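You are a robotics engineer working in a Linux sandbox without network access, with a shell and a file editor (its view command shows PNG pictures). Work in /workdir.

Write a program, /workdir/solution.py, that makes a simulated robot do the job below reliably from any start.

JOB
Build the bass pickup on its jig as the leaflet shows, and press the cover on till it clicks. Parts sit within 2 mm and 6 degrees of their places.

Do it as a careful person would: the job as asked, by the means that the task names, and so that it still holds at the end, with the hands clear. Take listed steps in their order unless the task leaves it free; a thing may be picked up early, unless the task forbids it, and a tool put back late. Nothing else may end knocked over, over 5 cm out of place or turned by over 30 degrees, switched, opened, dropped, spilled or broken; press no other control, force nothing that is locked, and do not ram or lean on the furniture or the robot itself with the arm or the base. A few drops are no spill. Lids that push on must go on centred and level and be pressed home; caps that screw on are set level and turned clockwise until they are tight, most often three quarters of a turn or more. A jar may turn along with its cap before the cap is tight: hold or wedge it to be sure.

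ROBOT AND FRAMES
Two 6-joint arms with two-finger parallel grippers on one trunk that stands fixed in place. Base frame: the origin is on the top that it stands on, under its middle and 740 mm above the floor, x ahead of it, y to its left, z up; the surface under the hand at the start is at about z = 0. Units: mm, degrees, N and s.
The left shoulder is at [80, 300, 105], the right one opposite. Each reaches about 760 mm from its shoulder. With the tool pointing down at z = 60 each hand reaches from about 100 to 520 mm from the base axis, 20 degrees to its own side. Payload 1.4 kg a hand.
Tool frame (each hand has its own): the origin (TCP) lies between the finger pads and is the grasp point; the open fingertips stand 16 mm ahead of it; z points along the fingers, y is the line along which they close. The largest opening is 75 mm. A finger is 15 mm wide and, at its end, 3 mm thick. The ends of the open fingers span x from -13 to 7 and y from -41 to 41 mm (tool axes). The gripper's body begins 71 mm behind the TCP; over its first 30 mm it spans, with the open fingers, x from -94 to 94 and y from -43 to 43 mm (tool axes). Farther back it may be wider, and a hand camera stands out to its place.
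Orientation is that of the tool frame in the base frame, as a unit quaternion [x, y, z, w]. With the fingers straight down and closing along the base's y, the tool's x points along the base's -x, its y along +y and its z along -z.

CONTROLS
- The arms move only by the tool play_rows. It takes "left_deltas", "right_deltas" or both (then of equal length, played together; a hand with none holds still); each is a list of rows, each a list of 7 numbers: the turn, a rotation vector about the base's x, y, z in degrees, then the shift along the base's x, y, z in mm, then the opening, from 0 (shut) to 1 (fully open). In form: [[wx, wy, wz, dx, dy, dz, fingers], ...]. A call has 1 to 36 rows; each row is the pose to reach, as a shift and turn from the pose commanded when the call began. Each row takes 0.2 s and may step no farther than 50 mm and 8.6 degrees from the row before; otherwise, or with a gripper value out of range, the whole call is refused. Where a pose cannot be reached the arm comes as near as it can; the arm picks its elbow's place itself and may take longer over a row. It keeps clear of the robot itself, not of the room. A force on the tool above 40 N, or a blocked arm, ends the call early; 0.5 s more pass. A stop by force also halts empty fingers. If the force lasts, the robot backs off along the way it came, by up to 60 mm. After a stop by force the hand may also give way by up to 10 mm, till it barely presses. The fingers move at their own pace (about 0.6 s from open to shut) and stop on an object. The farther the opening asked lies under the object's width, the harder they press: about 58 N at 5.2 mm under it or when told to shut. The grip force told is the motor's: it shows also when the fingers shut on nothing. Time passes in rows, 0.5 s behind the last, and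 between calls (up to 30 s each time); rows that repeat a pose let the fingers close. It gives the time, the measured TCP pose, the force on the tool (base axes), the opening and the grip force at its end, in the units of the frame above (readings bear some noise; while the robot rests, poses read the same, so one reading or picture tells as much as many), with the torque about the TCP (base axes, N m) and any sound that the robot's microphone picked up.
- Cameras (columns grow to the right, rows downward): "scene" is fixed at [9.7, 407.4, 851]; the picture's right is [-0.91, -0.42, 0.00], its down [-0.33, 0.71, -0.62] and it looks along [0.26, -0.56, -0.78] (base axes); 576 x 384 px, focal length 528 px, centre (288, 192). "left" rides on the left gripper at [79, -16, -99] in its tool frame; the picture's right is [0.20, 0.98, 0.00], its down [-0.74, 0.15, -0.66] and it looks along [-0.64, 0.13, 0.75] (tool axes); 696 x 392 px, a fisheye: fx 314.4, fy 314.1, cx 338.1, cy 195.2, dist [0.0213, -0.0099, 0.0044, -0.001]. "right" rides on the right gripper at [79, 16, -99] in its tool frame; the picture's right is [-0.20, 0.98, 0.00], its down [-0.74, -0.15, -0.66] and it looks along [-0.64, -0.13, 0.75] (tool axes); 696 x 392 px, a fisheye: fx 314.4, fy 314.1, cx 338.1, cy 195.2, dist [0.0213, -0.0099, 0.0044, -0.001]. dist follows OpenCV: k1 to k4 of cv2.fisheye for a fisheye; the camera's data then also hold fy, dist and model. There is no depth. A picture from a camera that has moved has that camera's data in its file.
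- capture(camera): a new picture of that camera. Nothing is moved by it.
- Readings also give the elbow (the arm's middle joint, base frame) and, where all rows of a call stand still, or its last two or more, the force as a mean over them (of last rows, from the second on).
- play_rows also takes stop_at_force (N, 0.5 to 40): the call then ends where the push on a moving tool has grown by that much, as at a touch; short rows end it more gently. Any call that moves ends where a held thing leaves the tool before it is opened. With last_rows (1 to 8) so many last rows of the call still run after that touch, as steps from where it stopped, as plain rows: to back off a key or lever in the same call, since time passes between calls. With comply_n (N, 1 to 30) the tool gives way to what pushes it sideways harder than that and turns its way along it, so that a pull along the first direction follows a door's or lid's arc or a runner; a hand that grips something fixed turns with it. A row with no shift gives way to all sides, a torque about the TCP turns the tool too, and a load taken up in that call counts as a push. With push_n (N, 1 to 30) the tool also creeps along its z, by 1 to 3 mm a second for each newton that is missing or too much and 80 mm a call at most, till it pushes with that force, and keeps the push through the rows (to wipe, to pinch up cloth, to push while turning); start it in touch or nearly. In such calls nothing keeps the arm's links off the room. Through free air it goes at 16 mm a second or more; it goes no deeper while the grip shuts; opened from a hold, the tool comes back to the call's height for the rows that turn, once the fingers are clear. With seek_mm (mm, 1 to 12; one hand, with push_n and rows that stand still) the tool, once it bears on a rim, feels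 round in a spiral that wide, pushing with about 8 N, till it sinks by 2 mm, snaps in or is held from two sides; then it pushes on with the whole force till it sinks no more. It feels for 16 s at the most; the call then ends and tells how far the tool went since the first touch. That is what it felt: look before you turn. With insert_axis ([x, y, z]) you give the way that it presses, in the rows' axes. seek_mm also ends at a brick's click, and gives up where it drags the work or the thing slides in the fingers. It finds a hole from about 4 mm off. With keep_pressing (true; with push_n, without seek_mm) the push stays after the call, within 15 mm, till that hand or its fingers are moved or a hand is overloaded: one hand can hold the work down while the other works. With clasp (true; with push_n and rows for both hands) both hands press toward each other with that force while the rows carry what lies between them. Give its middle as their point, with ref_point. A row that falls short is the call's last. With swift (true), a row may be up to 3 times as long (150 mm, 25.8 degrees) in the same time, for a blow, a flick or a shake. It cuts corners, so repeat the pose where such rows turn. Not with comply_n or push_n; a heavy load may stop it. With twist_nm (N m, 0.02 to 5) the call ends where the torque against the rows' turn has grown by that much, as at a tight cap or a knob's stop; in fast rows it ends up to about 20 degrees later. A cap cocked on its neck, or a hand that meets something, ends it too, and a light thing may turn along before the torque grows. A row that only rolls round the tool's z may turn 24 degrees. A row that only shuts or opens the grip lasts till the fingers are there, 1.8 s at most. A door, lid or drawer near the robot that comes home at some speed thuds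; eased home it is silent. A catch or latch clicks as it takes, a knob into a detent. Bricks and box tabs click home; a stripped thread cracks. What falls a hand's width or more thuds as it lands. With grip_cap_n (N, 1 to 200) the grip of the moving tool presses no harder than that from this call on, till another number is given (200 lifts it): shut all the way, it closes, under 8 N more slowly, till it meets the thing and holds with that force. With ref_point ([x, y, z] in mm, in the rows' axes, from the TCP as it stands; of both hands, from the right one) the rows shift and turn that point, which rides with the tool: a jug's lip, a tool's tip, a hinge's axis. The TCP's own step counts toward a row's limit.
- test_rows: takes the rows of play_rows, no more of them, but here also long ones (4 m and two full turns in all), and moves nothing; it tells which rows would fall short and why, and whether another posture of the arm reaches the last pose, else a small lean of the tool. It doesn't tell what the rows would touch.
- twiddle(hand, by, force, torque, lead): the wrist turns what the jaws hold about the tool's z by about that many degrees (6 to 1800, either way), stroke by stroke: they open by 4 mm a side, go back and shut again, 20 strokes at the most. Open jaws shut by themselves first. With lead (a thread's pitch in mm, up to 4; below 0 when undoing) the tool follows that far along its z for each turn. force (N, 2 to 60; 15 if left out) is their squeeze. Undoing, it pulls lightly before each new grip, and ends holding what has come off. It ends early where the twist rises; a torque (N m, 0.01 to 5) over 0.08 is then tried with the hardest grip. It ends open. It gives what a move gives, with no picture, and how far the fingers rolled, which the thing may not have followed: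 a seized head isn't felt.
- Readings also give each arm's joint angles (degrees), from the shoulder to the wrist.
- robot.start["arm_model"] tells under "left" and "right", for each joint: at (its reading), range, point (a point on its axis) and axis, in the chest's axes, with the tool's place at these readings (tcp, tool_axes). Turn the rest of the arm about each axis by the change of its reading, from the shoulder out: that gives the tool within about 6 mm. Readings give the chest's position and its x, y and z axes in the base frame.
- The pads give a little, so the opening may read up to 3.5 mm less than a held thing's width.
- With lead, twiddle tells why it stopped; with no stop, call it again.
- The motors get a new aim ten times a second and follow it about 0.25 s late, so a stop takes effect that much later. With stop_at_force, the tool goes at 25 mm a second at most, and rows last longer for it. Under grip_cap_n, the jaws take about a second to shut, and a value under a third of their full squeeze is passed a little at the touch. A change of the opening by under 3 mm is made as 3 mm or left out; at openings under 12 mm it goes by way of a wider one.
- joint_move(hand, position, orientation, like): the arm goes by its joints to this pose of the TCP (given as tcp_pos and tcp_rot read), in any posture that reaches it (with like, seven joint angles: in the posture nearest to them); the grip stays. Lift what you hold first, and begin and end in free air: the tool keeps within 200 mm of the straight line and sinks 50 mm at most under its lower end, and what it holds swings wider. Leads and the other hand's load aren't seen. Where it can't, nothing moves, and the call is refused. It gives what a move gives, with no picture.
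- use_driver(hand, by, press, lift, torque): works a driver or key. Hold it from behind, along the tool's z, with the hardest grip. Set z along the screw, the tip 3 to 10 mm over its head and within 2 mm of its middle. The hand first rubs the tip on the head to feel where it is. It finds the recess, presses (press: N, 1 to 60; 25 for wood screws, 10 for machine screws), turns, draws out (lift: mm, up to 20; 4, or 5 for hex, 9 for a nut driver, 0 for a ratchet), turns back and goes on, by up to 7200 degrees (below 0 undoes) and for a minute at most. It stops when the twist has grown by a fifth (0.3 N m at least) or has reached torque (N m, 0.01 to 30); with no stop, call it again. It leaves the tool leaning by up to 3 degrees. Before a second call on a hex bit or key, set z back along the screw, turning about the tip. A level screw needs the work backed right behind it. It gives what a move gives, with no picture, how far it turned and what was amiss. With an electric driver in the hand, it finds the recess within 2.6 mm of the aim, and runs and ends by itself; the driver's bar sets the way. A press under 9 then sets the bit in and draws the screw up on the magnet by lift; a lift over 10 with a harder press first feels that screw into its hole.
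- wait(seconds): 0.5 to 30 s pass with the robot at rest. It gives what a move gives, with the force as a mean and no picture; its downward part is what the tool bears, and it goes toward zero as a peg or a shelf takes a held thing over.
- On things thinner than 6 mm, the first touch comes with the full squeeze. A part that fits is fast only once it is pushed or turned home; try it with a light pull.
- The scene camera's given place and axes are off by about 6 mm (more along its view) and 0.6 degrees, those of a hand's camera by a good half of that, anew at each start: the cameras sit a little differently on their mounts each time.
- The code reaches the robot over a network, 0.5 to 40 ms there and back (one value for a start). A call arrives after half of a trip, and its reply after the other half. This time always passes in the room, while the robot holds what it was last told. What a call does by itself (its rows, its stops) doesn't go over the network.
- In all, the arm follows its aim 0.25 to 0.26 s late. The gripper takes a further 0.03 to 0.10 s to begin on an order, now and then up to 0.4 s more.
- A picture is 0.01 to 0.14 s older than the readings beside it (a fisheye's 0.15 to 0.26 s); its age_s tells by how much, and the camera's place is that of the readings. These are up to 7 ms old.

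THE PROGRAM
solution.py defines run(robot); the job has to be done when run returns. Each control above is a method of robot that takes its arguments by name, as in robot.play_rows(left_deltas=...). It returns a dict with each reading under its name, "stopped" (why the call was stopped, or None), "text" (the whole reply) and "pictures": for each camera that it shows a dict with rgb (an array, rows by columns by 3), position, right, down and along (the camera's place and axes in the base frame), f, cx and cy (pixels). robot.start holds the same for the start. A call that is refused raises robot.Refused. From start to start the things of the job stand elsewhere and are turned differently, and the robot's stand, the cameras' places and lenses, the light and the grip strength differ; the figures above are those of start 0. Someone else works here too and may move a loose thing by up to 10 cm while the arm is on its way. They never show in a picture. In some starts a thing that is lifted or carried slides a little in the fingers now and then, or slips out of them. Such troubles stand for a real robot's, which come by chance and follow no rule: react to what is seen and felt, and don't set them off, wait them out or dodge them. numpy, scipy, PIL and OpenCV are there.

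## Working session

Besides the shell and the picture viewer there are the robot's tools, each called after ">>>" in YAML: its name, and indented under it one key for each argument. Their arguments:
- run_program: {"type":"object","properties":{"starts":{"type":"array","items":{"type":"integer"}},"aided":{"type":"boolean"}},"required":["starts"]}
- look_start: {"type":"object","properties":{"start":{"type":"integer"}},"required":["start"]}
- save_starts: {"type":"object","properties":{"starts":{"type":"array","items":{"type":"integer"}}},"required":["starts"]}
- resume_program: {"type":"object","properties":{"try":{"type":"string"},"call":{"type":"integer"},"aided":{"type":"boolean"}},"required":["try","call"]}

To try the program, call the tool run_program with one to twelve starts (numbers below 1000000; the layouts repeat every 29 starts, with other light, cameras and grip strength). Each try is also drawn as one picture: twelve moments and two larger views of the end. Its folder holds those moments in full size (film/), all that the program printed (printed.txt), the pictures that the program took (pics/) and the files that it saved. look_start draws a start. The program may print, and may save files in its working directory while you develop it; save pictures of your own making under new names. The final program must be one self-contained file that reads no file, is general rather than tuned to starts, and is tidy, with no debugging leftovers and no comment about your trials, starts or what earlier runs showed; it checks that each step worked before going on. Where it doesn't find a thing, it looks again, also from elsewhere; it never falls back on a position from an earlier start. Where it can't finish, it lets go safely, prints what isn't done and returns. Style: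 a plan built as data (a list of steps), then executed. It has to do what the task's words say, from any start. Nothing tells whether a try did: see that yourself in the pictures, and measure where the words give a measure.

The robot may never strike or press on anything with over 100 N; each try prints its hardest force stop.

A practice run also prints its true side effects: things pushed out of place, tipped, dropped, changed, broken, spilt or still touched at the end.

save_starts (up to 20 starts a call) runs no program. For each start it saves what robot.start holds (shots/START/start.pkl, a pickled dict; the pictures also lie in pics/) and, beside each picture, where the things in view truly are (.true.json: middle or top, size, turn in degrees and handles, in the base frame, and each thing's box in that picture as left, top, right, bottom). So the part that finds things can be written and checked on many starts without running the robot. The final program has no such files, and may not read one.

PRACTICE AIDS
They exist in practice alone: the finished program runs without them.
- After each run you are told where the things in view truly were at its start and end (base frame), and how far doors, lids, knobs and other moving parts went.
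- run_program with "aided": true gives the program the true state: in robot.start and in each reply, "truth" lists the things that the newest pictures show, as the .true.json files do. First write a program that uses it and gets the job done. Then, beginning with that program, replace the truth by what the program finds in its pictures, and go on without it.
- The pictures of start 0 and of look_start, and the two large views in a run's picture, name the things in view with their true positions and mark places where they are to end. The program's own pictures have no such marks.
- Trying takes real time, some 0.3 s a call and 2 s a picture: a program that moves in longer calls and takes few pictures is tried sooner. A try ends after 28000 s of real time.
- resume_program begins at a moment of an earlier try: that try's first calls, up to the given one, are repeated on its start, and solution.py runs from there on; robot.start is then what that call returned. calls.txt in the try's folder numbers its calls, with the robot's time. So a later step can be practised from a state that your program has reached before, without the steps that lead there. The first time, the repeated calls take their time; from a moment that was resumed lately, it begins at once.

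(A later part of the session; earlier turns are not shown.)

```bash
cd /workdir; cat src/10_geometry.py src/20_shapes.py src/30_pictures.py
```

```text
"""Builds the bass pickup on its jig: base plate, bar, two coils, eight poles, cover.

The hand cameras find the parts by colour and fit their outlines to the edges in the pictures. One Kalman filter
holds the parts' poses together with the errors of both arms, so that every picture also calibrates the arm that
took it. Lengths are in mm, poses are 4 x 4 matrices, and a twist is a rotation vector (radians) and a shift.
"""
import contextlib
import itertools
import re
from dataclasses import dataclass

import cv2
import numpy as np
from scipy.linalg import block_diag
from scipy.spatial import ConvexHull
from scipy.spatial.distance import cdist
from scipy.spatial.transform import Rotation

DEG = np.pi / 180
UP = np.array([0., 0., 1.])


# ---------------------------------------------------------------- geometry

def rot(v):
    return cv2.Rodrigues(np.asarray(v, float).reshape(3))[0]


def rotvec(T):
    return Rotation.from_matrix(T[:3, :3]).as_rotvec()


def pose(R=np.eye(3), p=(0, 0, 0)):
    T = np.eye(4)
    T[:3, :3], T[:3, 3] = R, p
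    return T


def flat(x=0., y=0., z=0., yaw=0.):
    """A level pose; yaw in degrees."""
    return pose(rot(UP * yaw * DEG), (x, y, z))


def inv(T):
    return pose(T[:3, :3].T, -T[:3, :3].T @ T[:3, 3])


def apply(T, P):
    return np.asarray(P, float) @ T[:3, :3].T + T[:3, 3]


def step_of(twist):
    return pose(rot(twist[:3]), twist[3:6])


def twist_of(T):
    return np.r_[rotvec(T), T[:3, 3]]


def adjoint(T):
    """Carries a twist from T's frame to the frame that T is given in."""
    R = T[:3, :3]
    return np.block([[R, np.zeros((3, 3))], [np.cross(T[:3, 3], R.T).T, R]])


def unit(v):
    v = np.asarray(v, float)
    return v / (np.linalg.norm(v, axis=-1, keepdims=True) + 1e-12)


def raised(T, height):
    return flat(z=height) @ T


def heading(T):
    return np.arctan2(T[1, 0], T[0, 0]) / DEG


def tilt(T):
    return np.arccos(np.clip(T[2, 2], -1, 1)) / DEG


def spread(turn, shift):
    """Covariance of a twist from standard deviations in degrees and mm, each one number or three."""
    return np.diag(np.r_[np.ones(3) * turn * DEG, np.ones(3) * shift] ** 2)


DOWN = pose(np.diag([-1., 1., -1.]))


# ---------------------------------------------------------------- convex solids: rows of plane normals and offsets

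def prism(lx, ly, r, z0, z1, centre=(0, 0)):
    a = np.arange(16) * np.pi / 8 if r else np.arange(4) * np.pi / 2
    n = np.c_[np.cos(a), np.sin(a), 0 * a]
    d = np.abs(n[:, :2]) @ [lx / 2 - r, ly / 2 - r] + r + n[:, :2] @ centre
    return np.vstack([np.c_[n, d], [0, 0, 1, z1], [0, 0, -1, -z0]])


def hull(corners):
    planes = np.unique(ConvexHull(corners).equations.round(3), axis=0)
    return planes * [1, 1, 1, -1]


def moved(solids, T):
    normals = [s[:, :3] @ T[:3, :3].T for s in solids]
    return [np.c_[n, s[:, 3] + n @ T[:3, 3]] for n, s in zip(normals, solids)]


def gap(points, solids):
    """Roughly the least distance from the points to the solids; below zero inside."""
    return min((points @ s[:, :3].T - s[:, 3]).max(1).min() for s in solids)


def hidden(points, eye, solids, grow=0.):
    """Which points lie behind one of the solids, each grown by a margin."""
    hit = np.zeros(len(points), bool)
    for s in solids:
        room = s[:, 3:] + grow - s[:, :3] @ points.T
        rate = s[:, :3] @ (eye - points).T
        t = room / np.where(np.abs(rate) < 1e-9, 1e-9, rate)
        hit |= np.where(rate < 0, t, 0).max(0) < np.where(rate >= 0, t, 1).min(0)
    return hit


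# ---------------------------------------------------------------- shapes: origin under the middle, x along the length

# What is known of an edge: nothing, or its inside is lighter, darker, redder, yellower or of another hue.
ANY, LIGHT, DARK, WARM, YELLOW, HUE = range(6)
CORNERS = [(i, j) for i in (-1, 1) for j in (-1, 1)]


def rounded(lx, ly, r, n, centre=(0, 0)):
    """Points and normals round a rectangle with round corners; n counts them per long side, short side and corner."""
    points, normals = [], []
    for k, signs in enumerate(((1, 1), (-1, 1), (-1, -1), (1, -1))):
        c = np.array([lx / 2 - r, ly / 2 - r]) * signs
        for a in (k + (np.arange(n[2]) + .5) / max(n[2], 1)) * np.pi / 2:
            normals.append([np.cos(a), np.sin(a)])
            points.append(c + r * np.array(normals[-1]))
        out = np.array([np.cos((k + 1) * np.pi / 2), np.sin((k + 1) * np.pi / 2)])
        end = c * ((-1, 1) if k % 2 == 0 else (1, -1))
        for t in (np.arange(n[k % 2]) + .5) / max(n[k % 2], 1):
            points.append(c + t * (end - c) + r * out)
            normals.append(out)
    return np.array(points) + centre, np.array(normals)


class Shape:
    """The edges that a thing shows, the solids that it fills and some points of its plain surface."""

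    def __init__(self, size=(0, 0, 0), two_faced=False):
        self.size, self.two_faced = np.array(size, float), two_faced
        self.edges = np.zeros((0, 12))    # point, direction, outward direction, kind, facing, weight
        self.flanks = np.zeros((0, 6))    # of upright cylinders: x, y, z, radius, kind, weight
        self.solids, self.skin = [], np.zeros((0, 3))

    def add(self, points, along, out, kind, facing=0, weight=1.):
        """Facing is 1 for edges that count only on the camera's side, -1 on the far side, 2 if seen from above."""
        rest = [np.broadcast_to(v, points.shape) for v in (along, out, (kind, facing, weight))]
        self.edges = np.vstack([self.edges, np.hstack([points, *rest])])

    def level(self, points, normals, z, kind, facing=0, weight=1.):
        out = np.c_[normals, np.zeros(len(points))]
        self.add(np.c_[points, np.full(len(points), z)], np.cross(UP, out), out, kind, facing, weight)

    def block(self, lx, ly, r, z0, z1, n, near, far, foot=None, centre=(0, 0), keep=None):
        points, normals = rounded(lx, ly, r, n, centre)
        if keep:
            points, normals = points[keep(*points.T)], normals[keep(*points.T)]
        for z, kind, facing, weight in ((z1, near, 1, 1), (z1, far, -1, 1), (z0, foot, 1, .5)):
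            if kind is not None:
                self.level(points, normals, z, kind, facing, weight)
        self.solids.append(prism(lx, ly, r, z0, z1, centre))

    def ring(self, x, y, z, r, kind, n=3, weight=1.):
        self.level(*rounded(2 * r, 2 * r, r, (0, 0, n), (x, y)), z, kind, 2 * self.two_faced, weight)

    def flank(self, x, y, r, z0, z1, kind, n, weight=1.):
        rows = [(x, y, z, r, kind, weight) for z in z0 + (np.arange(n) + .5) / n * (z1 - z0)]
        self.flanks = np.vstack([self.flanks, rows])

    def pin(self, x, y, r, z0, z1):
        self.flank(x, y, r, z0, z1, ANY, 3, .5)
        self.solids.append(prism(2 * r, 2 * r, r, z0, z1, (x, y)))

    def paint(self, xs, ys, z):
        self.skin = np.vstack([self.skin, list(itertools.product(xs, ys, [z]))])

    def outline(self, eye):
        """The rows of edges as seen from the eye, and which of them count from there."""
        if self.two_faced and eye[2] < self.size[2] / 2:
            rows, counts = self.outline(eye * (1, 1, -1) + UP * self.size[2])
            rows[:, 2:9:3] = (self.size[2], 0, 0) - rows[:, 2:9:3]
            return rows, counts
        sight, facing = unit(eye - self.edges[:, :3]), self.edges[:, 10]
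        side = np.sum(sight * self.edges[:, 6:9], 1)
        counts = np.select([facing == 2, facing == 1], [sight[:, 2] > .35, side > .12], facing * side >= 0)
        f = np.repeat(self.flanks, 2, 0)
        d = eye[:2] - f[:, :2]
        far = np.linalg.norm(d, axis=1)
        a = np.arctan2(d[:, 1], d[:, 0]) + (-1) ** np.arange(len(f)) * np.arccos(np.minimum(f[:, 3] / far, 1))
        out = np.c_[np.cos(a), np.sin(a), 0 * a]
        sides = np.c_[f[:, :3] + out * f[:, 3:4], 0 * out + UP, out, f[:, 4], 0 * a, f[:, 5]]
        return np.vstack([self.edges, sides]), np.r_[counts, far > 5 * f[:, 3]]


def jig_shape(lx=159.2, ly=79.1, h=8.6, pad_x=127.1, pad_y=40.9, top=19.3, screw_x=71, screw_y=31):
    s = Shape((lx, ly, top))
    s.block(lx, ly, 0, 0, h, (28, 14, 0), LIGHT, WARM)
    s.block(pad_x, pad_y, 0, h, top, (22, 8, 0), LIGHT, None, DARK)
    for i, j in CORNERS:
        s.ring(i * screw_x, j * screw_y, h, 3.3, ANY, 2, .5)
    for i in (-1, 1):
        s.pin(i * 56.5, 0, 1.9, top, 26)
    s.paint(np.linspace(-60, 60, 7), (-32, 32), h)
    s.paint(np.linspace(-45, 45, 5), (-10, 10), top)
    return s


def rack_shape(lx=149.7, ly=63.6, h=16):
    s = Shape((lx, ly, h))
    s.block(lx, ly, 0, 0, h, (24, 10, 0), LIGHT, WARM)
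    for x, y in itertools.product((-51, -17, 17, 51), (-18, 18)):
        s.ring(x, y, h, 5.35, DARK, 2)
    s.paint((-68, -34, 0, 34, 68), (-22, -9, 9, 22), h)
    return s


def stand_shape(lx=124.5, ly=99.5, h=4.9, block_x=-27.5, block_lx=35.4, block_ly=75.5, top=16.9):
    s = Shape((lx, ly, h))
    s.block(lx, ly, 0, 0, h, (20, 16, 0), LIGHT, WARM)
    s.block(block_lx, block_ly, 0, h, top, (6, 12, 0), LIGHT, None, DARK, (block_x, 0))
    s.solids.append(prism(12.5, 57, 0, h, 15, (47.5, 0)))
    for i in (-1, 1):
        s.ring(23, i * 43, h, 3.3, ANY, 2)
    s.paint((-54, 0, 15, 30), (-30, -10, 10, 30), h)
    s.paint((-36, -20), (-25, 0, 25), top)
    return s


def plate_shape(lx=101.8, ly=55.5, r=5.3, h=2.3, ears=127.9, ear_y=15.8, hole_x=56.5, post_x=40.9, post_y=15, seat=9.2):
    s = Shape((ears, ly, h))
    s.block(lx, ly, r, 0, h, (26, 14, 3), LIGHT, YELLOW, keep=lambda x, y: abs(y) > 10)
    s.block(ears, ear_y, 6, 0, h, (40, 1, 3), LIGHT, YELLOW, keep=lambda x, y: abs(x) > 53)
    for i in (-1, 1):
        s.ring(i * hole_x, 0, h, 2.2, DARK, 2)
    for i, j in CORNERS:
        s.block(7.5, 7.5, 3.75, h, seat, (0, 0, 3), LIGHT, None, DARK, (i * post_x, j * post_y))
        s.flank(i * post_x, j * post_y, 3.75, h, seat, DARK, 2, .5)
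        s.pin(i * post_x, j * post_y, 1.9, seat, 18)
    s.paint(np.linspace(-30, 30, 5), (-22, -5, 5, 22), h)
    s.paint((-48, 48), (-22, -6, 6, 22), h)
    return s


def bar_shape(fallen=False, lx=69.8, ly=18.7, h=6):
    s = Shape((lx, ly, h), fallen)
    s.block(lx, ly, 0, 0, h, (22, 7, 0), *((ANY, ANY, ANY) if fallen else (LIGHT, ANY, DARK)))
    s.paint(np.linspace(-30, 30, 7), (-5, 0, 5), h / 2 if fallen else h)
    return s


def coil_shape(fallen=False, lx=94.9, ly=19, h=12, inner=9.5, outer=28.5, r=4.95, end=41, end_r=2.1):
    s = Shape((lx, ly, h), fallen)
    s.block(lx, ly, ly / 2, 0, h, (20, 0, 4), *((ANY, ANY, ANY) if fallen else (LIGHT, LIGHT)))
    for i in (-1, 1):
        s.ring(i * inner, 0, h, r, DARK)
        s.ring(i * outer, 0, h, r, DARK)
        s.ring(i * end, 0, h, end_r, DARK, 2)
    s.paint((-36, -19, 0, 19, 36), (-4, 0, 4), h / 2 if fallen else h)
    return s


def pole_shape(r=4.75, h=22.1, rim=4.05, bevel=.6):
    s = Shape((2 * r, 2 * r, h))
    for radius, z, facing, weight in ((rim, h, 0, 1.15), (r, bevel, 1, .5)):
        s.level(*rounded(2 * radius, 2 * radius, radius, (0, 0, 4)), z, HUE, facing, weight)
    s.solids.append(prism(2 * r, 2 * r, r, 0, h))
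    s.flank(0, 0, r, 1, h - 1, HUE, 7, .7)
    s.paint((-1.3, 1.3), (-1.3, 1.3), h - 2)
    return s


def cover_shape(lx=101.9, ly=55.4, r=5.4, h=21.7, inner=9.5, outer=28.5, row=15, hole=5.4):
    s = Shape((lx, ly, h))
    s.block(lx, ly, r, 0, h, (24, 12, 3), ANY, DARK, DARK)
    for x, y in itertools.product((-outer, -inner, inner, outer), (-row, row)):
        s.ring(x, y, h, hole, ANY, 2, .7)
    s.paint((-43, -19, 0, 19, 43), (-22, -4, 4, 22), h)
    return s


def fingers_shape(width):
    """The outline of the open fingers as their camera sees it, in the tool frame."""
    s = Shape()
    for side in (-1, 1):
        for a, b, out, n in (((-8.2, 0, 13.5), (-57, 2.5, -45), (0, -1, 0), 14),
                             ((7, 0, 16), (-8.2, 0, 13.5), (0, -1, 1), 4),
                             ((7.4, 2.9, 16), (7.6, 7.7, -11.9), (0, 1, 0), 8),
                             ((7.6, 7.7, -11.9), (7.8, 23.5, -50), (0, 1, 0), 12)):
            a, b = (np.add(p, (0, width / 2, 0)) * (1, side, 1) for p in (a, b))
            s.add(np.linspace(a, b, n + 4)[2:-2], unit(b - a), unit(out) * (1, side, 1), DARK)
    return s


OPEN = 75.
TIP = 16 * UP    # of the fingers, in the tool frame
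# A finger's sections from its tip back: z, the x of its heel and its thickness.
FINGER_SECTIONS = ((16, -7, 3), (-12, -33, 7.7), (-38, -57, 18.5), (-50, -90, 23.5), (-72, -90, 23.5))
FINGER = [np.array([(x, y, z) for z, heel, thick in pair for x in (heel, 7.6) for y in (0, thick)], float)
          for pair in itertools.pairwise(FINGER_SECTIONS)]
PALM = np.array(list(itertools.product((-90, 15), (-43, 43), (-105, -68))), float)
CAMERA = apply(pose(rot((0, -40 * DEG, 0)), (87, 0, -109)), list(itertools.product((-16, 16), (-33, 33), (-16, 16))))
FINGER_SOLIDS, PALM_SOLID = [hull(c) for c in FINGER], hull(PALM)


def hand_solids(width):
    """Fingers and palm in the tool frame."""
    return [s for side in (-1, 1)
            for s in moved(FINGER_SOLIDS, pose(np.diag([1., side, 1.]), (0, side * width / 2, 0)))] + [PALM_SOLID]


def hand_points(width):
    """Points all over the hand and its camera in the tool frame."""
    def filled(corners, *counts):
        grid = corners.reshape(2, 2, 2, 3)
        for axis, n in enumerate(counts):
            grid = np.linspace(grid.take(0, axis), grid.take(1, axis), n, axis=axis)
        return grid.reshape(-1, 3)
    finger = np.vstack([filled(c, n, 6, 2) for c, n in zip(FINGER, (8, 4, 3, 2))]) + (0, width / 2, 0)
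    return np.vstack([finger, finger * (1, -1, 1), filled(PALM, 5, 5, 2), filled(CAMERA, 3, 4, 3)])


# ---------------------------------------------------------------- pictures

MAT, PINE, WALNUT, BRASS, CREAM, BLACK, SLATE, STEEL, OTHER, GLARE = range(10)
BROWN = (PINE, WALNUT, OTHER)
CUES = np.array([(.33, .33, .33), (-.33, -.33, -.33), (1, -1, 0), (0, .68, -1)])    # from LIGHT to YELLOW


class View:
    """A picture of a hand camera, in linear light and scaled so that the green mat has the colour (1, 1, 1)."""

    def __init__(self, picture):
        light = (np.asarray(picture["rgb"], np.float32) / 255) ** 2
        r, g, b = cv2.split(cv2.blur(light, (5, 5)))
        green = (g > 1.2 * r) & (g > 1.1 * b) & (g > .02)
        level = cv2.blur(light[..., 0], (3, 3))
        self.clipped = level > .93 * max(np.percentile(level, 99.9), .72)    # a camera may saturate below full white
        light /= np.median(light[green], 0) if green.mean() > .01 else np.float32([.13, .19, .12])
        self.light = light
        self.size = np.array(light.shape[1::-1])
        self.focal = np.array([picture["f"], picture["fy"]])
        self.centre = np.array([picture["cx"], picture["cy"]]) - .5
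        self.dist = np.array(picture["dist"])
        axes = np.transpose([picture["right"], picture["down"], picture["along"]])
        self.given = pose(Rotation.from_matrix(axes).as_matrix(), picture["position"])
        self.slopes = {}
        r, g, b = cv2.split(np.log(cv2.GaussianBlur(light, (0, 0), .8) + .02))
        red, blue = r - g, b - g
        self.colours = np.select(
            [(red < .17) & (np.abs(blue) < .25) & (g > -1.8), (red > .5) & (blue < -.8), red > 1.6,
             (red > 1.08) & (blue < -.15), (red > .7) & (blue < -.15), self.clipped, (g < -1.15) & (blue > .05),
             (blue > red - .08) & (blue > .25), (g > .3) & (red > .4) & (blue < red - .38), red < .7],
            [MAT, BRASS, OTHER, WALNUT, PINE, GLARE, BLACK, SLATE, CREAM, STEEL], OTHER).astype(np.uint8)

    def bend(self, angle):
        s, k = angle * angle, self.dist
        return 1 + s * (k[0] + s * (k[1] + s * (k[2] + s * k[3])))

    def pixels(self, points):
        """Pixels of points that are given in the camera's frame."""
        r = np.hypot(points[..., 0], points[..., 1]) + 1e-9
        angle = np.minimum(np.arctan2(r, points[..., 2]), 1.5)
        return points[..., :2] * (angle * self.bend(angle) / r)[..., None] * self.focal + self.centre

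    def rays(self, uv):
        m = (np.asarray(uv, float) - self.centre) / self.focal
        angle = r = np.linalg.norm(m, axis=-1, keepdims=True) + 1e-9
        for _ in range(4):
            angle = r / self.bend(angle)
        return np.concatenate([m / r * np.sin(angle), np.cos(angle)], -1)

    def inside(self, uv):
        in_lens = np.linalg.norm((uv - self.centre) / self.focal, axis=-1) < 1.06
        return in_lens & (uv > 5).all(-1) & (uv < self.size - 6).all(-1)

    def index(self, uv):
        return tuple(np.clip(uv.round(), 0, self.size - 1).astype(int).T[::-1])

    def colour_at(self, uv):
        return self.colours[self.index(uv)]

    def slope(self, blur):
        """Gradients of brightness and of redness."""
        if blur not in self.slopes:
            rgb = self.light + .03
            both = np.dstack([30 * np.log(rgb.mean(2)), 39 * np.log(rgb[..., 0] / rgb[..., 1])])
            both = cv2.GaussianBlur(both, (0, 0), blur) * np.float32(np.hypot(blur, .9) * .31)
            self.slopes[blur] = np.dstack([cv2.Sobel(both, -1, 1, 0), cv2.Sobel(both, -1, 0, 1)])
        return self.slopes[blur]

    def edges_near(self, uv, normals, kinds, reach):
        """The offset along each normal to the best edge within reach, and that edge's strength."""
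        s = np.arange(-int(2 * reach) - 5, int(2 * reach) + 6) / 2
        profile = 0
        for aside in (-.7, .7):
            at = (uv + aside * normals[:, ::-1] * (1, -1))[:, None] + s[:, None] * normals[:, None]
            profile = profile + cv2.remap(self.light, at.astype(np.float32), None, cv2.INTER_CUBIC) / 2
        x = np.arange(-4, 5) / 2
        kernel = x * np.exp(-x * x)
        windows = np.lib.stride_tricks.sliding_window_view(profile, 9, axis=1)
        rise = windows @ (kernel / (kernel @ x))
        colour = np.maximum(windows.mean(3), 0) + .03
        level, plain = colour.mean(2), np.sqrt((rise ** 2).mean(2))
        hue = np.hypot(.38 * plain, .7 * level * np.ptp(rise / colour, axis=2))
        response = np.choose(kinds[:, None], [plain, *np.moveaxis(-rise @ CUES.T, 2, 0), hue])
        before, at, after, s = response[:, :-2], response[:, 1:-1], response[:, 2:], s[5:-5]
        strength = np.where((at >= before) & (at > after), 50 * np.maximum(at, 0) / np.sqrt(level[:, 1:-1]), 0)
        best = np.arange(len(uv)), np.argmax(np.sqrt(strength) * np.exp(-.7 * (s / reach) ** 2), 1)
        bow = np.minimum(before[best] - 2 * at[best] + after[best], -1e-6)
        return s[best[1]] + np.clip((before[best] - after[best]) / bow / 4, -.5, .5), strength[best]


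class Fit:
    """A shape at a pose C in the camera's frame, to be drawn onto the edges in the picture."""

    def __init__(self, view, shape, C, blockers=()):
        self.view, self.shape, self.blockers = view, shape, blockers
        self.share, self.information = 0., np.zeros((6, 6))
        self.set(C)

    def in_sight(self, points, own=()):
        eye = inv(self.C)[:3, 3]
        seen = self.view.inside(self.view.pixels(apply(self.C, points)))
        seen[seen] = ~hidden(points[seen], eye, own, -.15)
        ahead = apply(self.C, points[seen] + 3 * unit(eye - points[seen]))
        seen[seen] = ~hidden(ahead, np.zeros(3), self.blockers, .8)
        return seen

    def set(self, C):
        self.C = C
        rows, counts = self.shape.outline(inv(C)[:3, 3])
        rows = rows[counts]
        seen = self.in_sight(rows[:, :3], self.shape.solids)
        self.exposed = seen.sum() / max(len(rows), 1)
        self.points, self.along, self.out = np.split(rows[seen, :9], 3, axis=1)
        self.kinds, self.weights = rows[seen, 9].astype(int), rows[seen, 11]

    def image(self):
        """Pixels of the edge points, their outward normals, and how a twist of the shape moves them along these."""
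        def pixels(shift):
            return self.view.pixels(apply(self.C, self.points + .05 * shift))
        uv = pixels(0)
        normals = unit(pixels(self.along) - uv)[:, ::-1] * (1, -1)
        normals *= np.where(np.sum(normals * (pixels(self.out) - uv), 1) < 0, -1, 1)[:, None]
        g = np.stack([np.sum((pixels(axis) - uv) * normals, 1) / .05 for axis in np.eye(3)], 1)
        return uv, normals, np.c_[np.cross(self.points, g), g]

    def search(self, cov):
        """Looks through the poses that the covariance allows, from coarse to fine."""
        dice = np.random.default_rng(0)
        while len(self.points) >= 8:
            _, normals, J = self.image()
            doubt = np.sqrt(np.mean(np.sum(J @ cov * J, 1)))
            if doubt < 1.3:
                return
            twists = dice.standard_normal((int(np.clip(150 * doubt, 300, 1500)), 6)) @ np.linalg.cholesky(cov).T * 1.3
            twists[0] = 0
            some = np.linspace(0, len(J) - 1, min(90, len(J))).astype(int)
            points = self.points[some] @ Rotation.from_rotvec(twists[:, :3]).as_matrix().transpose(0, 2, 1)
            uv = self.view.pixels(apply(self.C, points + twists[:, None, 3:]).astype(np.float32))
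            g = cv2.remap(self.view.slope(1.2 if doubt < 3 else 2 if doubt < 7 else 3.5),
                          uv.astype(np.float32), None, cv2.INTER_LINEAR)
            nu, nv = normals[some].T
            light, warm = g[..., 0] * nu + g[..., 2] * nv, g[..., 1] * nu + g[..., 3] * nv
            plain = light ** 2 + warm ** 2
            match = np.choose(self.kinds[some], [plain, np.minimum(light, 0) ** 2, np.maximum(light, 0) ** 2,
                                                 2 * np.minimum(warm, 0) ** 2, plain, plain + warm ** 2])
            score = match / ((g * g).sum(2) + 100) @ self.weights[some]
            self.set(self.C @ step_of(twists[score.argmax()]))
            cov = cov / 4

    def refine(self, expected, cov, reaches=(3, 2, 1.5, 1.5)):
        """Weighs the edges against the expected pose. A seventh unknown is how far bright areas bleed."""
        prior = np.linalg.inv(block_diag(cov, .25 ** 2))
        for reach in reaches:
            if len(self.points) < 8:
                return
            uv, normals, J = self.image()
            glaring = (self.kinds == YELLOW) & self.view.clipped[self.view.index(uv - 3 * normals)]
            kinds = np.where(glaring, LIGHT, self.kinds)
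            J = np.c_[J, np.take([0, 1, -1, 1, 0, 0], kinds)]
            offset, strength = self.view.edges_near(uv, normals, kinds, reach)
            so_far, x = np.r_[twist_of(inv(expected) @ self.C), 0], np.zeros(7)
            for _ in range(5):
                misfit = offset - J @ x
                w = self.weights * strength ** 2 / (strength ** 2 + 9) / (1 + (misfit / (.3 * reach)) ** 2) / .45 ** 2
                H = J.T * w @ J
                x = np.linalg.solve(H + prior, J.T @ (w * offset) - prior @ so_far)
            self.C = self.C @ step_of(x)
        self.good = (np.abs(misfit) < np.where(self.kinds == HUE, 1.3, .8)) & (strength > 1.5)
        self.share = self.weights @ self.good / self.weights.sum()
        self.information = H[:6, :6] - np.outer(H[:6, 6], H[:6, 6]) / (H[6, 6] + prior[6, 6])

    def run(self, cov):
        expected = self.C
        self.search(cov)
        self.refine(expected, cov)
        twist = twist_of(inv(expected) @ self.C)
        self.share *= twist @ np.linalg.solve(cov, twist) < 40
        return self

    def scour(self, cov):
        """Like run, for a very vague pose: the best of the fits from a grid of starts."""
        variances, axes = np.linalg.eigh(cov[3:, 3:])
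        ways = cov[:, 3:] @ axes[:, 1:] / np.sqrt(variances[1:])
        starts = (self.C @ step_of(ways @ start) for start in itertools.product((0, -1, 1, -2.2, 2.2), repeat=2))
        fits = (Fit(self.view, self.shape, C, self.blockers).run(cov / 2.5) for C in starts)
        best = max(fits, key=lambda fit: (fit.share - .6) * fit.weights.sum())
        best.refine(self.C, cov, (1.5,))
        return best

    def coloured(self, colours, unseen, brightness=0):
        """The share of the plain surface in sight that has one of these colours and at least this brightness."""
        skin = self.shape.skin[self.in_sight(self.shape.skin)]
        if not len(skin):
            return unseen
        at = self.view.index(self.view.pixels(apply(self.C, skin)))
        return np.mean(np.isin(self.view.colours[at], colours) & (self.view.light[at].mean(1) >= brightness))

    def covers(self, rays):
        """Which of these rays of the camera meet the shape."""
        return hidden(900 * rays, np.zeros(3), moved(self.shape.solids, self.C), 1)
```

```bash
cd /workdir; cat src/40_filter.py; sed -n 1,260p src/50_bench.py
```

```text
# ---------------------------------------------------------------- what is known, and how well

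class Filter:
    """One Gaussian over the errors of all its members. A member has a slot in it and takes corrections by shift()."""

    def __init__(self):
        self.cov, self.members = np.zeros((0, 0)), []

    def join(self, member, cov):
        member.slot = np.arange(len(cov)) + len(self.cov)
        self.cov = block_diag(self.cov, cov)
        self.members.append(member)

    def leave(self, member):
        self.members.remove(member)
        self.cov = np.delete(np.delete(self.cov, member.slot, 0), member.slot, 1)
        for other in self.members:
            other.slot = other.slot - len(member.slot) * (other.slot[0] > member.slot[0])

    def select(self, slot):
        return np.eye(len(self.cov))[slot]

    def of(self, G):
        return G @ self.cov @ G.T

    def change(self, slot, G, noise):
        """The errors in the slot become G times all errors, plus noise."""
        self.cov[slot] = G @ self.cov
        self.cov[:, slot] = self.cov @ G.T
        self.cov[np.ix_(slot, slot)] += noise

    def loosen(self, slot, noise):
        self.change(slot, self.select(slot), noise)

    def learn(self, G, cov, outcome, information):
        """G times the errors had this covariance; a measurement with this information has put it at the outcome."""
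        cross = self.cov @ G.T
        correction = cross @ np.linalg.solve(cov, outcome)
        self.cov -= cross @ information @ np.linalg.solve(np.eye(len(cov)) + cov @ information, cross.T)
        self.cov = (self.cov + self.cov.T) / 2
        for member in self.members:
            member.shift(correction[member.slot])

    def measure(self, G, value, noise):
        cov = self.of(G)
        self.learn(G, cov, cov @ np.linalg.solve(cov + noise, value), np.linalg.inv(noise))


class Chain:
    """The six joints of an arm as the robot describes them; angles in radians."""
    JOINTS = [0, 1, 3, 4, 5, 6]
    MARGINS = np.array([(5, -5), (5, -5), (24, -5), (5, -5), (5, -5), (7, -7)]) * DEG

    def __init__(self, start, side):
        model = start["arm_model"][side]
        chest = pose(np.transpose(start["chest axes"]), start["chest position"])
        self.at, self.limits = (np.array(model[key])[self.JOINTS] * DEG for key in ("at", "range"))
        self.limits += self.MARGINS
        self.points = apply(chest, np.array(model["point"])[self.JOINTS])
        self.axes = unit(np.array(model["axis"])[self.JOINTS] @ chest[:3, :3].T)
        self.tool = chest @ pose(Rotation.from_matrix(np.transpose(model["tool_axes"])).as_matrix(), model["tcp"])
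        self.foot = self.points[0] * (1, 1, 0)

    def forward(self, q):
        """The tool's pose, the joints' twists as columns, and the joints' places."""
        R, t, axes, points = np.eye(3), np.zeros(3), [], []
        for axis, point, angle in zip(self.axes, self.points, q - self.at):
            axes.append(R @ axis)
            points.append(R @ point + t)
            R = R @ rot(axis * angle)
            t = points[-1] - R @ point
        return pose(R, t) @ self.tool, np.c_[axes, np.cross(points, axes)].T, np.array(points)

    def bearing(self, point):
        return np.arctan2(*(point - self.foot)[1::-1]) / DEG

    def solve(self, T, guess=None):
        """Joint angles for a pose, or None."""
        q = guess
        if q is None:
            q, swing = self.at.copy(), self.bearing(T[:3, 3]) - self.bearing(self.tool[:3, 3])
            q[0] += swing * DEG * np.sign(self.axes[0, 2])
            roll = heading(T @ inv(self.tool)) - swing
            q[5] += ((roll + 180) % 360 - 180) * DEG * np.sign(self.axes[5, 2])
        scale = np.array([200, 200, 200, 1, 1, 1])
        for _ in range(25):
            now, twists, _ = self.forward(q)
            back = inv(now)
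            error = twist_of(back @ T) * scale
            if np.linalg.norm(error) < .02:
                return q
            J = scale[:, None] * (adjoint(back) @ twists)
            change = np.linalg.solve(J.T @ J + 10 * np.eye(6), J.T @ error)
            q = q + change * min(1, .4 / np.abs(change).max())
        return None

    def allows(self, q, spare):
        return q is not None and (q > self.limits[:, 0] + spare).all() and (q < self.limits[:, 1] - spare).all()


class ArmModel:
    """Where an arm's tool and camera truly are, given its readings."""
    STAND, ZERO, SAG, PLAY, HERE, MOUNT = (slice(6 * i, 6 * i + 6) for i in range(6))

    def __init__(self, start, side, known):
        self.side, self.known, self.chain = side, known, Chain(start, side)
        self.errors = np.zeros(36)
        self.errors[self.SAG] = np.array([0, .06, .05, .6, .6, 0]) * DEG    # per N m
        self.errors[self.PLAY] = np.array([.1, .02, .02, .03, .06, .03]) * DEG
        self.unexplained = spread(.1, .35)
        known.join(self, block_diag(spread(.7, 9), np.diag((np.array([1, 1, 1, 2.5, 2.5, 2]) * DEG) ** 2),
                                    np.diag((np.array([.01, .06, .15, .3, .5, .01]) * DEG) ** 2),
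                                    np.eye(6) * (.025 * DEG) ** 2, self.unexplained, spread(.45, 3.5)))
        self.q, self.slack, self.read, self.mounts = None, np.zeros(6), None, []
        self.note(start)

    def shift(self, correction):
        self.errors += correction

    def note(self, reply):
        """Takes in the readings of a reply."""
        self.width = reply[self.side + "_grip_width"]
        self.force = np.array(reply[self.side + "_ft_force"])
        read = pose(Rotation.from_quat(reply[self.side + "_tcp_rot"]).as_matrix(), reply[self.side + "_tcp_pos"])
        if self.read is not None and np.allclose(read, self.read):
            return
        told = np.array(reply[self.side + "_joint angles"])[Chain.JOINTS] * DEG
        q = self.chain.solve(read, told)
        if q is None or np.abs(q - told).max() > 4 * DEG:
            q = told
        if self.read is not None:
            self.slack = np.clip(self.slack + (q - self.q) / np.maximum(self.errors[self.PLAY], .03 * DEG), -1, 1)
            kept = np.exp(-.02 - np.linalg.norm(twist_of(inv(self.read) @ read) * (200, 200, 200, 1, 1, 1)) / 100)
            slot = self.slot[self.HERE]
            self.errors[self.HERE] *= kept
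            self.known.change(slot, kept * self.known.select(slot), (1 - kept ** 2) * self.unexplained)
        self.read, self.q = read, q

    def torques(self, q):
        """Gravity's torque on each joint, from rough masses at the elbow, the wrist and the hand."""
        tool, twists, points = self.chain.forward(q)
        total = np.zeros(6)
        for at, kg, joints in ((points[2], .9, 2), (points[3], .7, 3), (points[4], .4, 4),
                               (apply(tool, -100 * UP), .8, 6)):
            total[:joints] += (np.r_[np.cross(at, -UP), -UP] @ twists)[:joints] * kg * .00981
        return total

    def correction(self, q, slack):
        """What turns the read pose at these joint angles into the true one."""
        e, foot = self.errors, pose(p=self.chain.foot)
        bent = q + e[self.ZERO] + e[self.SAG] * self.torques(q) - e[self.PLAY] * slack
        return foot @ step_of(e[self.STAND]) @ inv(foot) @ self.chain.forward(bent)[0] @ inv(self.chain.forward(q)[0])

    @property
    def tool(self):
        return self.correction(self.q, self.slack) @ self.read @ step_of(self.errors[self.HERE])

    @property
    def mount(self):
        nominal = self.mounts[0] @ step_of(np.mean([twist_of(inv(self.mounts[0]) @ m) for m in self.mounts], 0))
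        return nominal @ step_of(self.errors[self.MOUNT])

    @property
    def camera(self):
        return self.tool @ self.mount

    def reading_for(self, T, guess=None):
        """The reading and its joint angles, or None for these, when the tool truly is at T."""
        T = T @ inv(step_of(self.errors[self.HERE]))
        read = inv(self.correction(self.q, 0)) @ T
        for _ in range(3):
            guess = self.chain.solve(read, guess)
            if guess is None:
                break
            read = inv(self.correction(guess, self.slack)) @ T
        return read, guess

    def tool_errors(self):
        """The tool's twist in its own frame as a linear function of the filter's errors."""
        into = adjoint(inv(self.tool))
        joints = into @ self.chain.forward(self.q)[1]
        G = np.hstack([into @ adjoint(pose(p=self.chain.foot)), joints, joints * self.torques(self.q),
                       -joints * self.slack, np.eye(6), np.zeros((6, 6))])
        return G @ self.known.select(self.slot)

    def mount_errors(self):
        return self.known.select(self.slot[self.MOUNT])


# ---------------------------------------------------------------- the things on the bench

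@dataclass(eq=False)
class Kind:
    name: str
    shape: Shape
    colours: tuple
    count: int = 1      # of how many such things track is kept
    fixed: bool = False
    tip: float = 0      # the height of the fingertips over its foot when it is held
    entry: float = 0    # the height over its seat at which it first meets the work
    rest: float = 0     # the height over its seat down to which the hand can bring it
    force: float = 30   # of the grip, in N
    fallen: object = None    # the kind that stands for it when it has fallen and lies any way up


JIG = Kind("jig", jig_shape(), (PINE,), fixed=True)
STAND = Kind("stand", stand_shape(), (WALNUT,), fixed=True)
RACK = Kind("rack", rack_shape(), (WALNUT,), fixed=True)
PLATE = Kind("base plate", plate_shape(), (BRASS, GLARE), tip=0, entry=7, force=45)
COVER = Kind("cover", cover_shape(), (BLACK,), tip=8, entry=19, rest=1.5, force=25)
FALLEN_COIL = Kind("fallen coil", coil_shape(fallen=True), (CREAM, GLARE, STEEL, BRASS, *BROWN), count=0, force=25)
FALLEN_BAR = Kind("fallen bar", bar_shape(fallen=True), (SLATE, BLACK), count=0)
COIL = Kind("coil", coil_shape(), (CREAM, GLARE), count=2, tip=2.5, entry=9, force=25, fallen=FALLEN_COIL)
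BAR = Kind("bar", bar_shape(), (SLATE,), tip=1.5, entry=3, fallen=FALLEN_BAR)
POLE = Kind("pole piece", pole_shape(), (STEEL, SLATE, GLARE), count=12, tip=14, entry=18.2, rest=8)
KINDS = [JIG, STAND, RACK, PLATE, COVER, COIL, BAR, POLE, FALLEN_COIL, FALLEN_BAR]

LYING = flat(z=POLE.shape.size[0] / 2) @ pose(rot((0, np.pi / 2, 0))) @ flat(z=-POLE.shape.size[2] / 2)
UPENDED = flat(z=POLE.shape.size[2]) @ DOWN
ROBOT = [prism(104, 104, 52, 0, 60), prism(80, 80, 40, 0, 500),
         *(prism(84, 84, 42, 0, 140, (60, y)) for y in (-300, 300))]
FIT_ERROR = spread(.08, .06)


def upright(kind):
    return next(k for k in KINDS if kind in (k, k.fallen))


def resting(shape, R):
    """The pose of a shape that is turned by R and has its middle over the origin and its lowest corner at zero."""
    return pose(R, UP * (np.abs(R[2]) @ shape.size) / 2) @ flat(z=-shape.size[2] / 2)


class Thing:
    """Its pose T is in the base frame, or in the tool frame of the arm that holds it."""

    def __init__(self, kind, T):
        self.kind, self.T = kind, T
        self.holder, self.seen, self.fit = None, None, None
        self.built = self.sits = False    # it has been put in its seat; it has been seen to sit there
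        self.hits = self.misses = 0

    def shift(self, correction):
        self.T = self.T @ step_of(correction)

    @property
    def shape(self):
        return self.kind.shape

    @property
    def middle(self):
        return apply(self.T, UP * self.shape.size[2] / 2)

    @property
    def points(self):
        return apply(self.T, self.shape.edges[:, :3])

    @property
    def solids(self):
        return moved(self.shape.solids, self.T)

    @property
    def loose(self):
        return not (self.kind.fixed or self.built or self.holder)

    @property
    def lying(self):
        return self.kind is POLE and bool(tilt(self.T) > 45)

    @property
    def fallen(self):
        return self.shape.two_faced

    def breadth(self, held):
        """Its size between the fingers when it has this pose in the tool frame."""
        across = np.abs(held[1, :3])
        return across[1:] @ self.shape.size[1:] if self.fallen else self.shape.size[across.argmax()]

    def play(self, turn, shift):
        """The covariance of a twist about level axes or, if it is held, about the tool's between the fingertips."""
        into = adjoint(inv(self.T) @ pose(p=.75 * TIP if self.holder else self.T[:3, 3]))
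        return into @ spread(turn, shift) @ into.T

    def slide(self):
        """The covariance of a slide in the fingers, which goes mostly downward."""
        down = np.r_[0, 0, 0, (self.holder.tool @ self.T)[2, :3]]
        share = .3 if self.kind is POLE else 1
        return self.play((1, 5, 1), (2, .2, 2)) * share ** 2 + np.outer(down, down) * 2 ** 2


class Ground:
    """A map of where the bare mat, or a known thing on it, has been seen."""
    CELL, CORNER = 4, np.array([-100, -720])

    def __init__(self):
        self.bare, self.covered = np.zeros((2, 210, 360), np.uint8)
        xy = np.indices(self.bare.shape).transpose(1, 2, 0) * self.CELL + self.CORNER
        self.points = np.dstack([xy, np.zeros(self.bare.shape, int)])
        self.depth, self.wall = np.zeros((2, *self.bare.shape))

    def cells(self, points):
        cells = ((points[:, :2] - self.CORNER) / self.CELL).round().astype(int)
        return np.clip(cells, 0, np.subtract(self.bare.shape, 1))

    def note(self, view, camera, things):
        ahead = apply(inv(camera), self.points)
        near = np.linalg.norm(ahead, axis=2) < 2.2 * camera[2, 3]
        uv = view.pixels(ahead[near])
        self.bare[near] |= view.inside(uv) & (view.colour_at(uv) == MAT)
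        for thing in things:
            cv2.fillConvexPoly(self.covered, cv2.convexHull(self.cells(thing.points)[:, ::-1].astype(np.int32)), 1)
        self.depth = cv2.distanceTransform(1 - (self.bare | self.covered), cv2.DIST_L2, 5) * self.CELL

    def find_walls(self, beyond):
        """Wide unknown things beyond this x, such as a leaflet, are taken to rise steeply behind their near edge."""
        _, labels = cv2.connectedComponents((self.depth > 12).astype(np.uint8))
        wide = cv2.dilate(np.isin(labels, labels[self.depth > 70]).astype(np.uint8), np.ones((7, 7), np.uint8))
        x = self.points[..., 0]
        edge = np.maximum.accumulate(np.where(wide & (self.depth > 0) & (x > beyond), -np.inf, x))
        self.wall = cv2.dilate(x - edge, np.ones((1, 9), np.uint8))

    def wall_room(self, points):
        """How far the points may go on toward the walls, up to 12 mm."""
        behind = [self.wall[tuple(self.cells(points + (ahead, 0, 0)).T)] for ahead in (0, 4, 8, 12)]
        return 4 * np.all(3.5 * np.array(behind) <= np.maximum(points[:, 2], 0), 1).sum() - 4

    def room(self, points):
        """The room between the points and unknown things. The wider such a thing is, the higher it may rise."""
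        height = 2 * np.maximum(self.depth[tuple(self.cells(points).T)] - 10, 0)
        return min((points[:, 2] - height).min() + 1, self.wall_room(points) / 4)

    def open_places(self, radius):
        return self.points[::2, ::2][cv2.distanceTransform(self.bare, cv2.DIST_L2, 5)[::2, ::2] * self.CELL > radius]


def on_plane(rays, eye, z):
    return (eye + rays * (z - eye[2]) / rays[:, 2:])[:, :2]


def box_round(points):
    """The centre and the sides of the smallest rectangle round the points, and the direction of its length."""
    centre, sides, angle = cv2.minAreaRect(points.astype(np.float32))
    return centre, sides, angle + 90 * (sides[1] > sides[0])


class Bench:
    """Keeps track of the things, from the pictures that it is given."""

    def __init__(self, known):
        self.known, self.things, self.ground = known, [], Ground()
        self.mistakes = []    # things that turned out to be something else
        self.lost = []        # the kinds that had to be searched for, and so may have fallen

    def all(self, *kinds):
        return [t for t in self.things if t.kind in kinds]

    def held(self, arm):
        return next((t for t in self.things if t.holder is arm), None)

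    def add(self, thing, cov):
        self.known.join(thing, cov)
        self.things.append(thing)

    def forget(self, thing):
        self.known.leave(thing)
        self.things.remove(thing)

    def dismiss(self, thing):
        self.mistakes.append(thing)
        if thing in self.things:
            self.forget(thing)

    def clearance(self, tool, width, without=None):
        """The room, up to 3 mm, round a hand with its fingers this far open. Room below the hand counts 3 mm more."""
        tool = raised(tool, 3)
        points, solids = apply(tool, hand_points(width)), moved(hand_solids(width), tool)
        room = min(self.ground.room(points), gap(points, ROBOT))
        for thing in self.things:
            near = np.linalg.norm(thing.middle[:2] - tool[:2, 3]) < 170 + thing.shape.size[0] / 2
            if near and not thing.holder and thing is not without:
                room = min(room, gap(points, thing.solids), gap(thing.points, solids))
        return room

    def floor(self, point):
        """The height of the fixed or built things at a place."""
        heights = np.arange(60, 0, -.1)
        column = np.c_[np.tile(point[:2], (len(heights), 1)), heights]
        inside = np.zeros(len(heights), bool)
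        for thing in self.things:
            if thing.kind.fixed or thing.built:
                for s in thing.solids:
                    inside |= (column @ s[:, :3].T <= s[:, 3]).all(1)
        return heights[inside].max(initial=0)

    def floats(self, thing, slack):
        """Whether a fallen thing would be farther than this from all that it could rest on, or sunk in the mat."""
        if not thing.fallen:
            return False
        lowest = thing.points[:, 2].min()
        solids = [s for t in self.things if t is not thing and not t.holder for s in t.solids]
        return lowest < -slack or min(lowest, gap(thing.points, solids)) > slack

    def reinstate(self, thing):
        """A fallen thing that turns out to lie level, on either face, is an ordinary one again."""
        flip = np.eye(4) if tilt(thing.T) < 90 else flat(z=thing.shape.size[2]) @ DOWN
        self.known.change(thing.slot, adjoint(inv(flip)) @ self.known.select(thing.slot), spread(.5, .5))
        thing.T, thing.kind = thing.T @ flip, upright(thing.kind)

    # ---- what handling tells

    def attach(self, thing, arm):
        """The fingers have shut on the thing, which centres it between the pads and turns it square to them."""
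        thing.T, thing.holder = inv(arm.tool) @ thing.T, arm
        self.known.change(thing.slot, self.known.select(thing.slot) - adjoint(inv(thing.T)) @ arm.tool_errors(),
                          thing.play((8, .5, 6), (.25, 4, .25)))
        for _ in range(2):
            across, middle = thing.T[1, :3], UP * thing.shape.size[2] / 2
            axes = np.eye(3)[[2] if thing.kind is POLE and abs(across[2]) < .7 else np.abs(across) < .7]
            rows = np.vstack([np.r_[np.cross(middle, across), across], np.c_[np.cross(axes, across), 0 * axes]])
            self.known.measure(rows @ self.known.select(thing.slot), -np.r_[thing.middle[1], axes @ across],
                               np.diag([.5] + [1 * DEG] * len(axes)) ** 2)

    def carried_errors(self, thing):
        return self.known.select(thing.slot) + adjoint(inv(thing.T)) @ thing.holder.tool_errors()

    def detach(self, thing):
        self.known.change(thing.slot, self.carried_errors(thing), spread(.7, (.5, .5, 1.2)))
        thing.T, thing.holder = thing.holder.tool @ thing.T, None

    def touch(self, thing, base, higher):
        """The held thing bears on the base, which shows that it is so much higher over it than was thought."""
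        self.known.loosen(thing.slot, thing.play((.1, .5, .1), (.7, .05, .7)))
        from_base = adjoint(inv(thing.holder.tool @ thing.T) @ base.T)
        G = self.carried_errors(thing) - from_base @ self.known.select(base.slot)
        self.known.measure(G[5:], [higher], np.eye(1) * .4 ** 2)

    def tie(self, thing, base, place, noise):
        """The thing sits at a place on another."""
        self.known.change(thing.slot, adjoint(inv(place)) @ self.known.select(base.slot), noise)
        thing.T = base.T @ place

    # ---- following known things

    def relative(self, thing, arm):
        """The thing's pose in the arm's camera, and its twist as a linear function of the filter's errors."""
        C = inv(arm.mount if thing.holder else arm.camera) @ thing.T
        camera = arm.mount_errors() + (0 if thing.holder else adjoint(inv(arm.mount)) @ arm.tool_errors())
```

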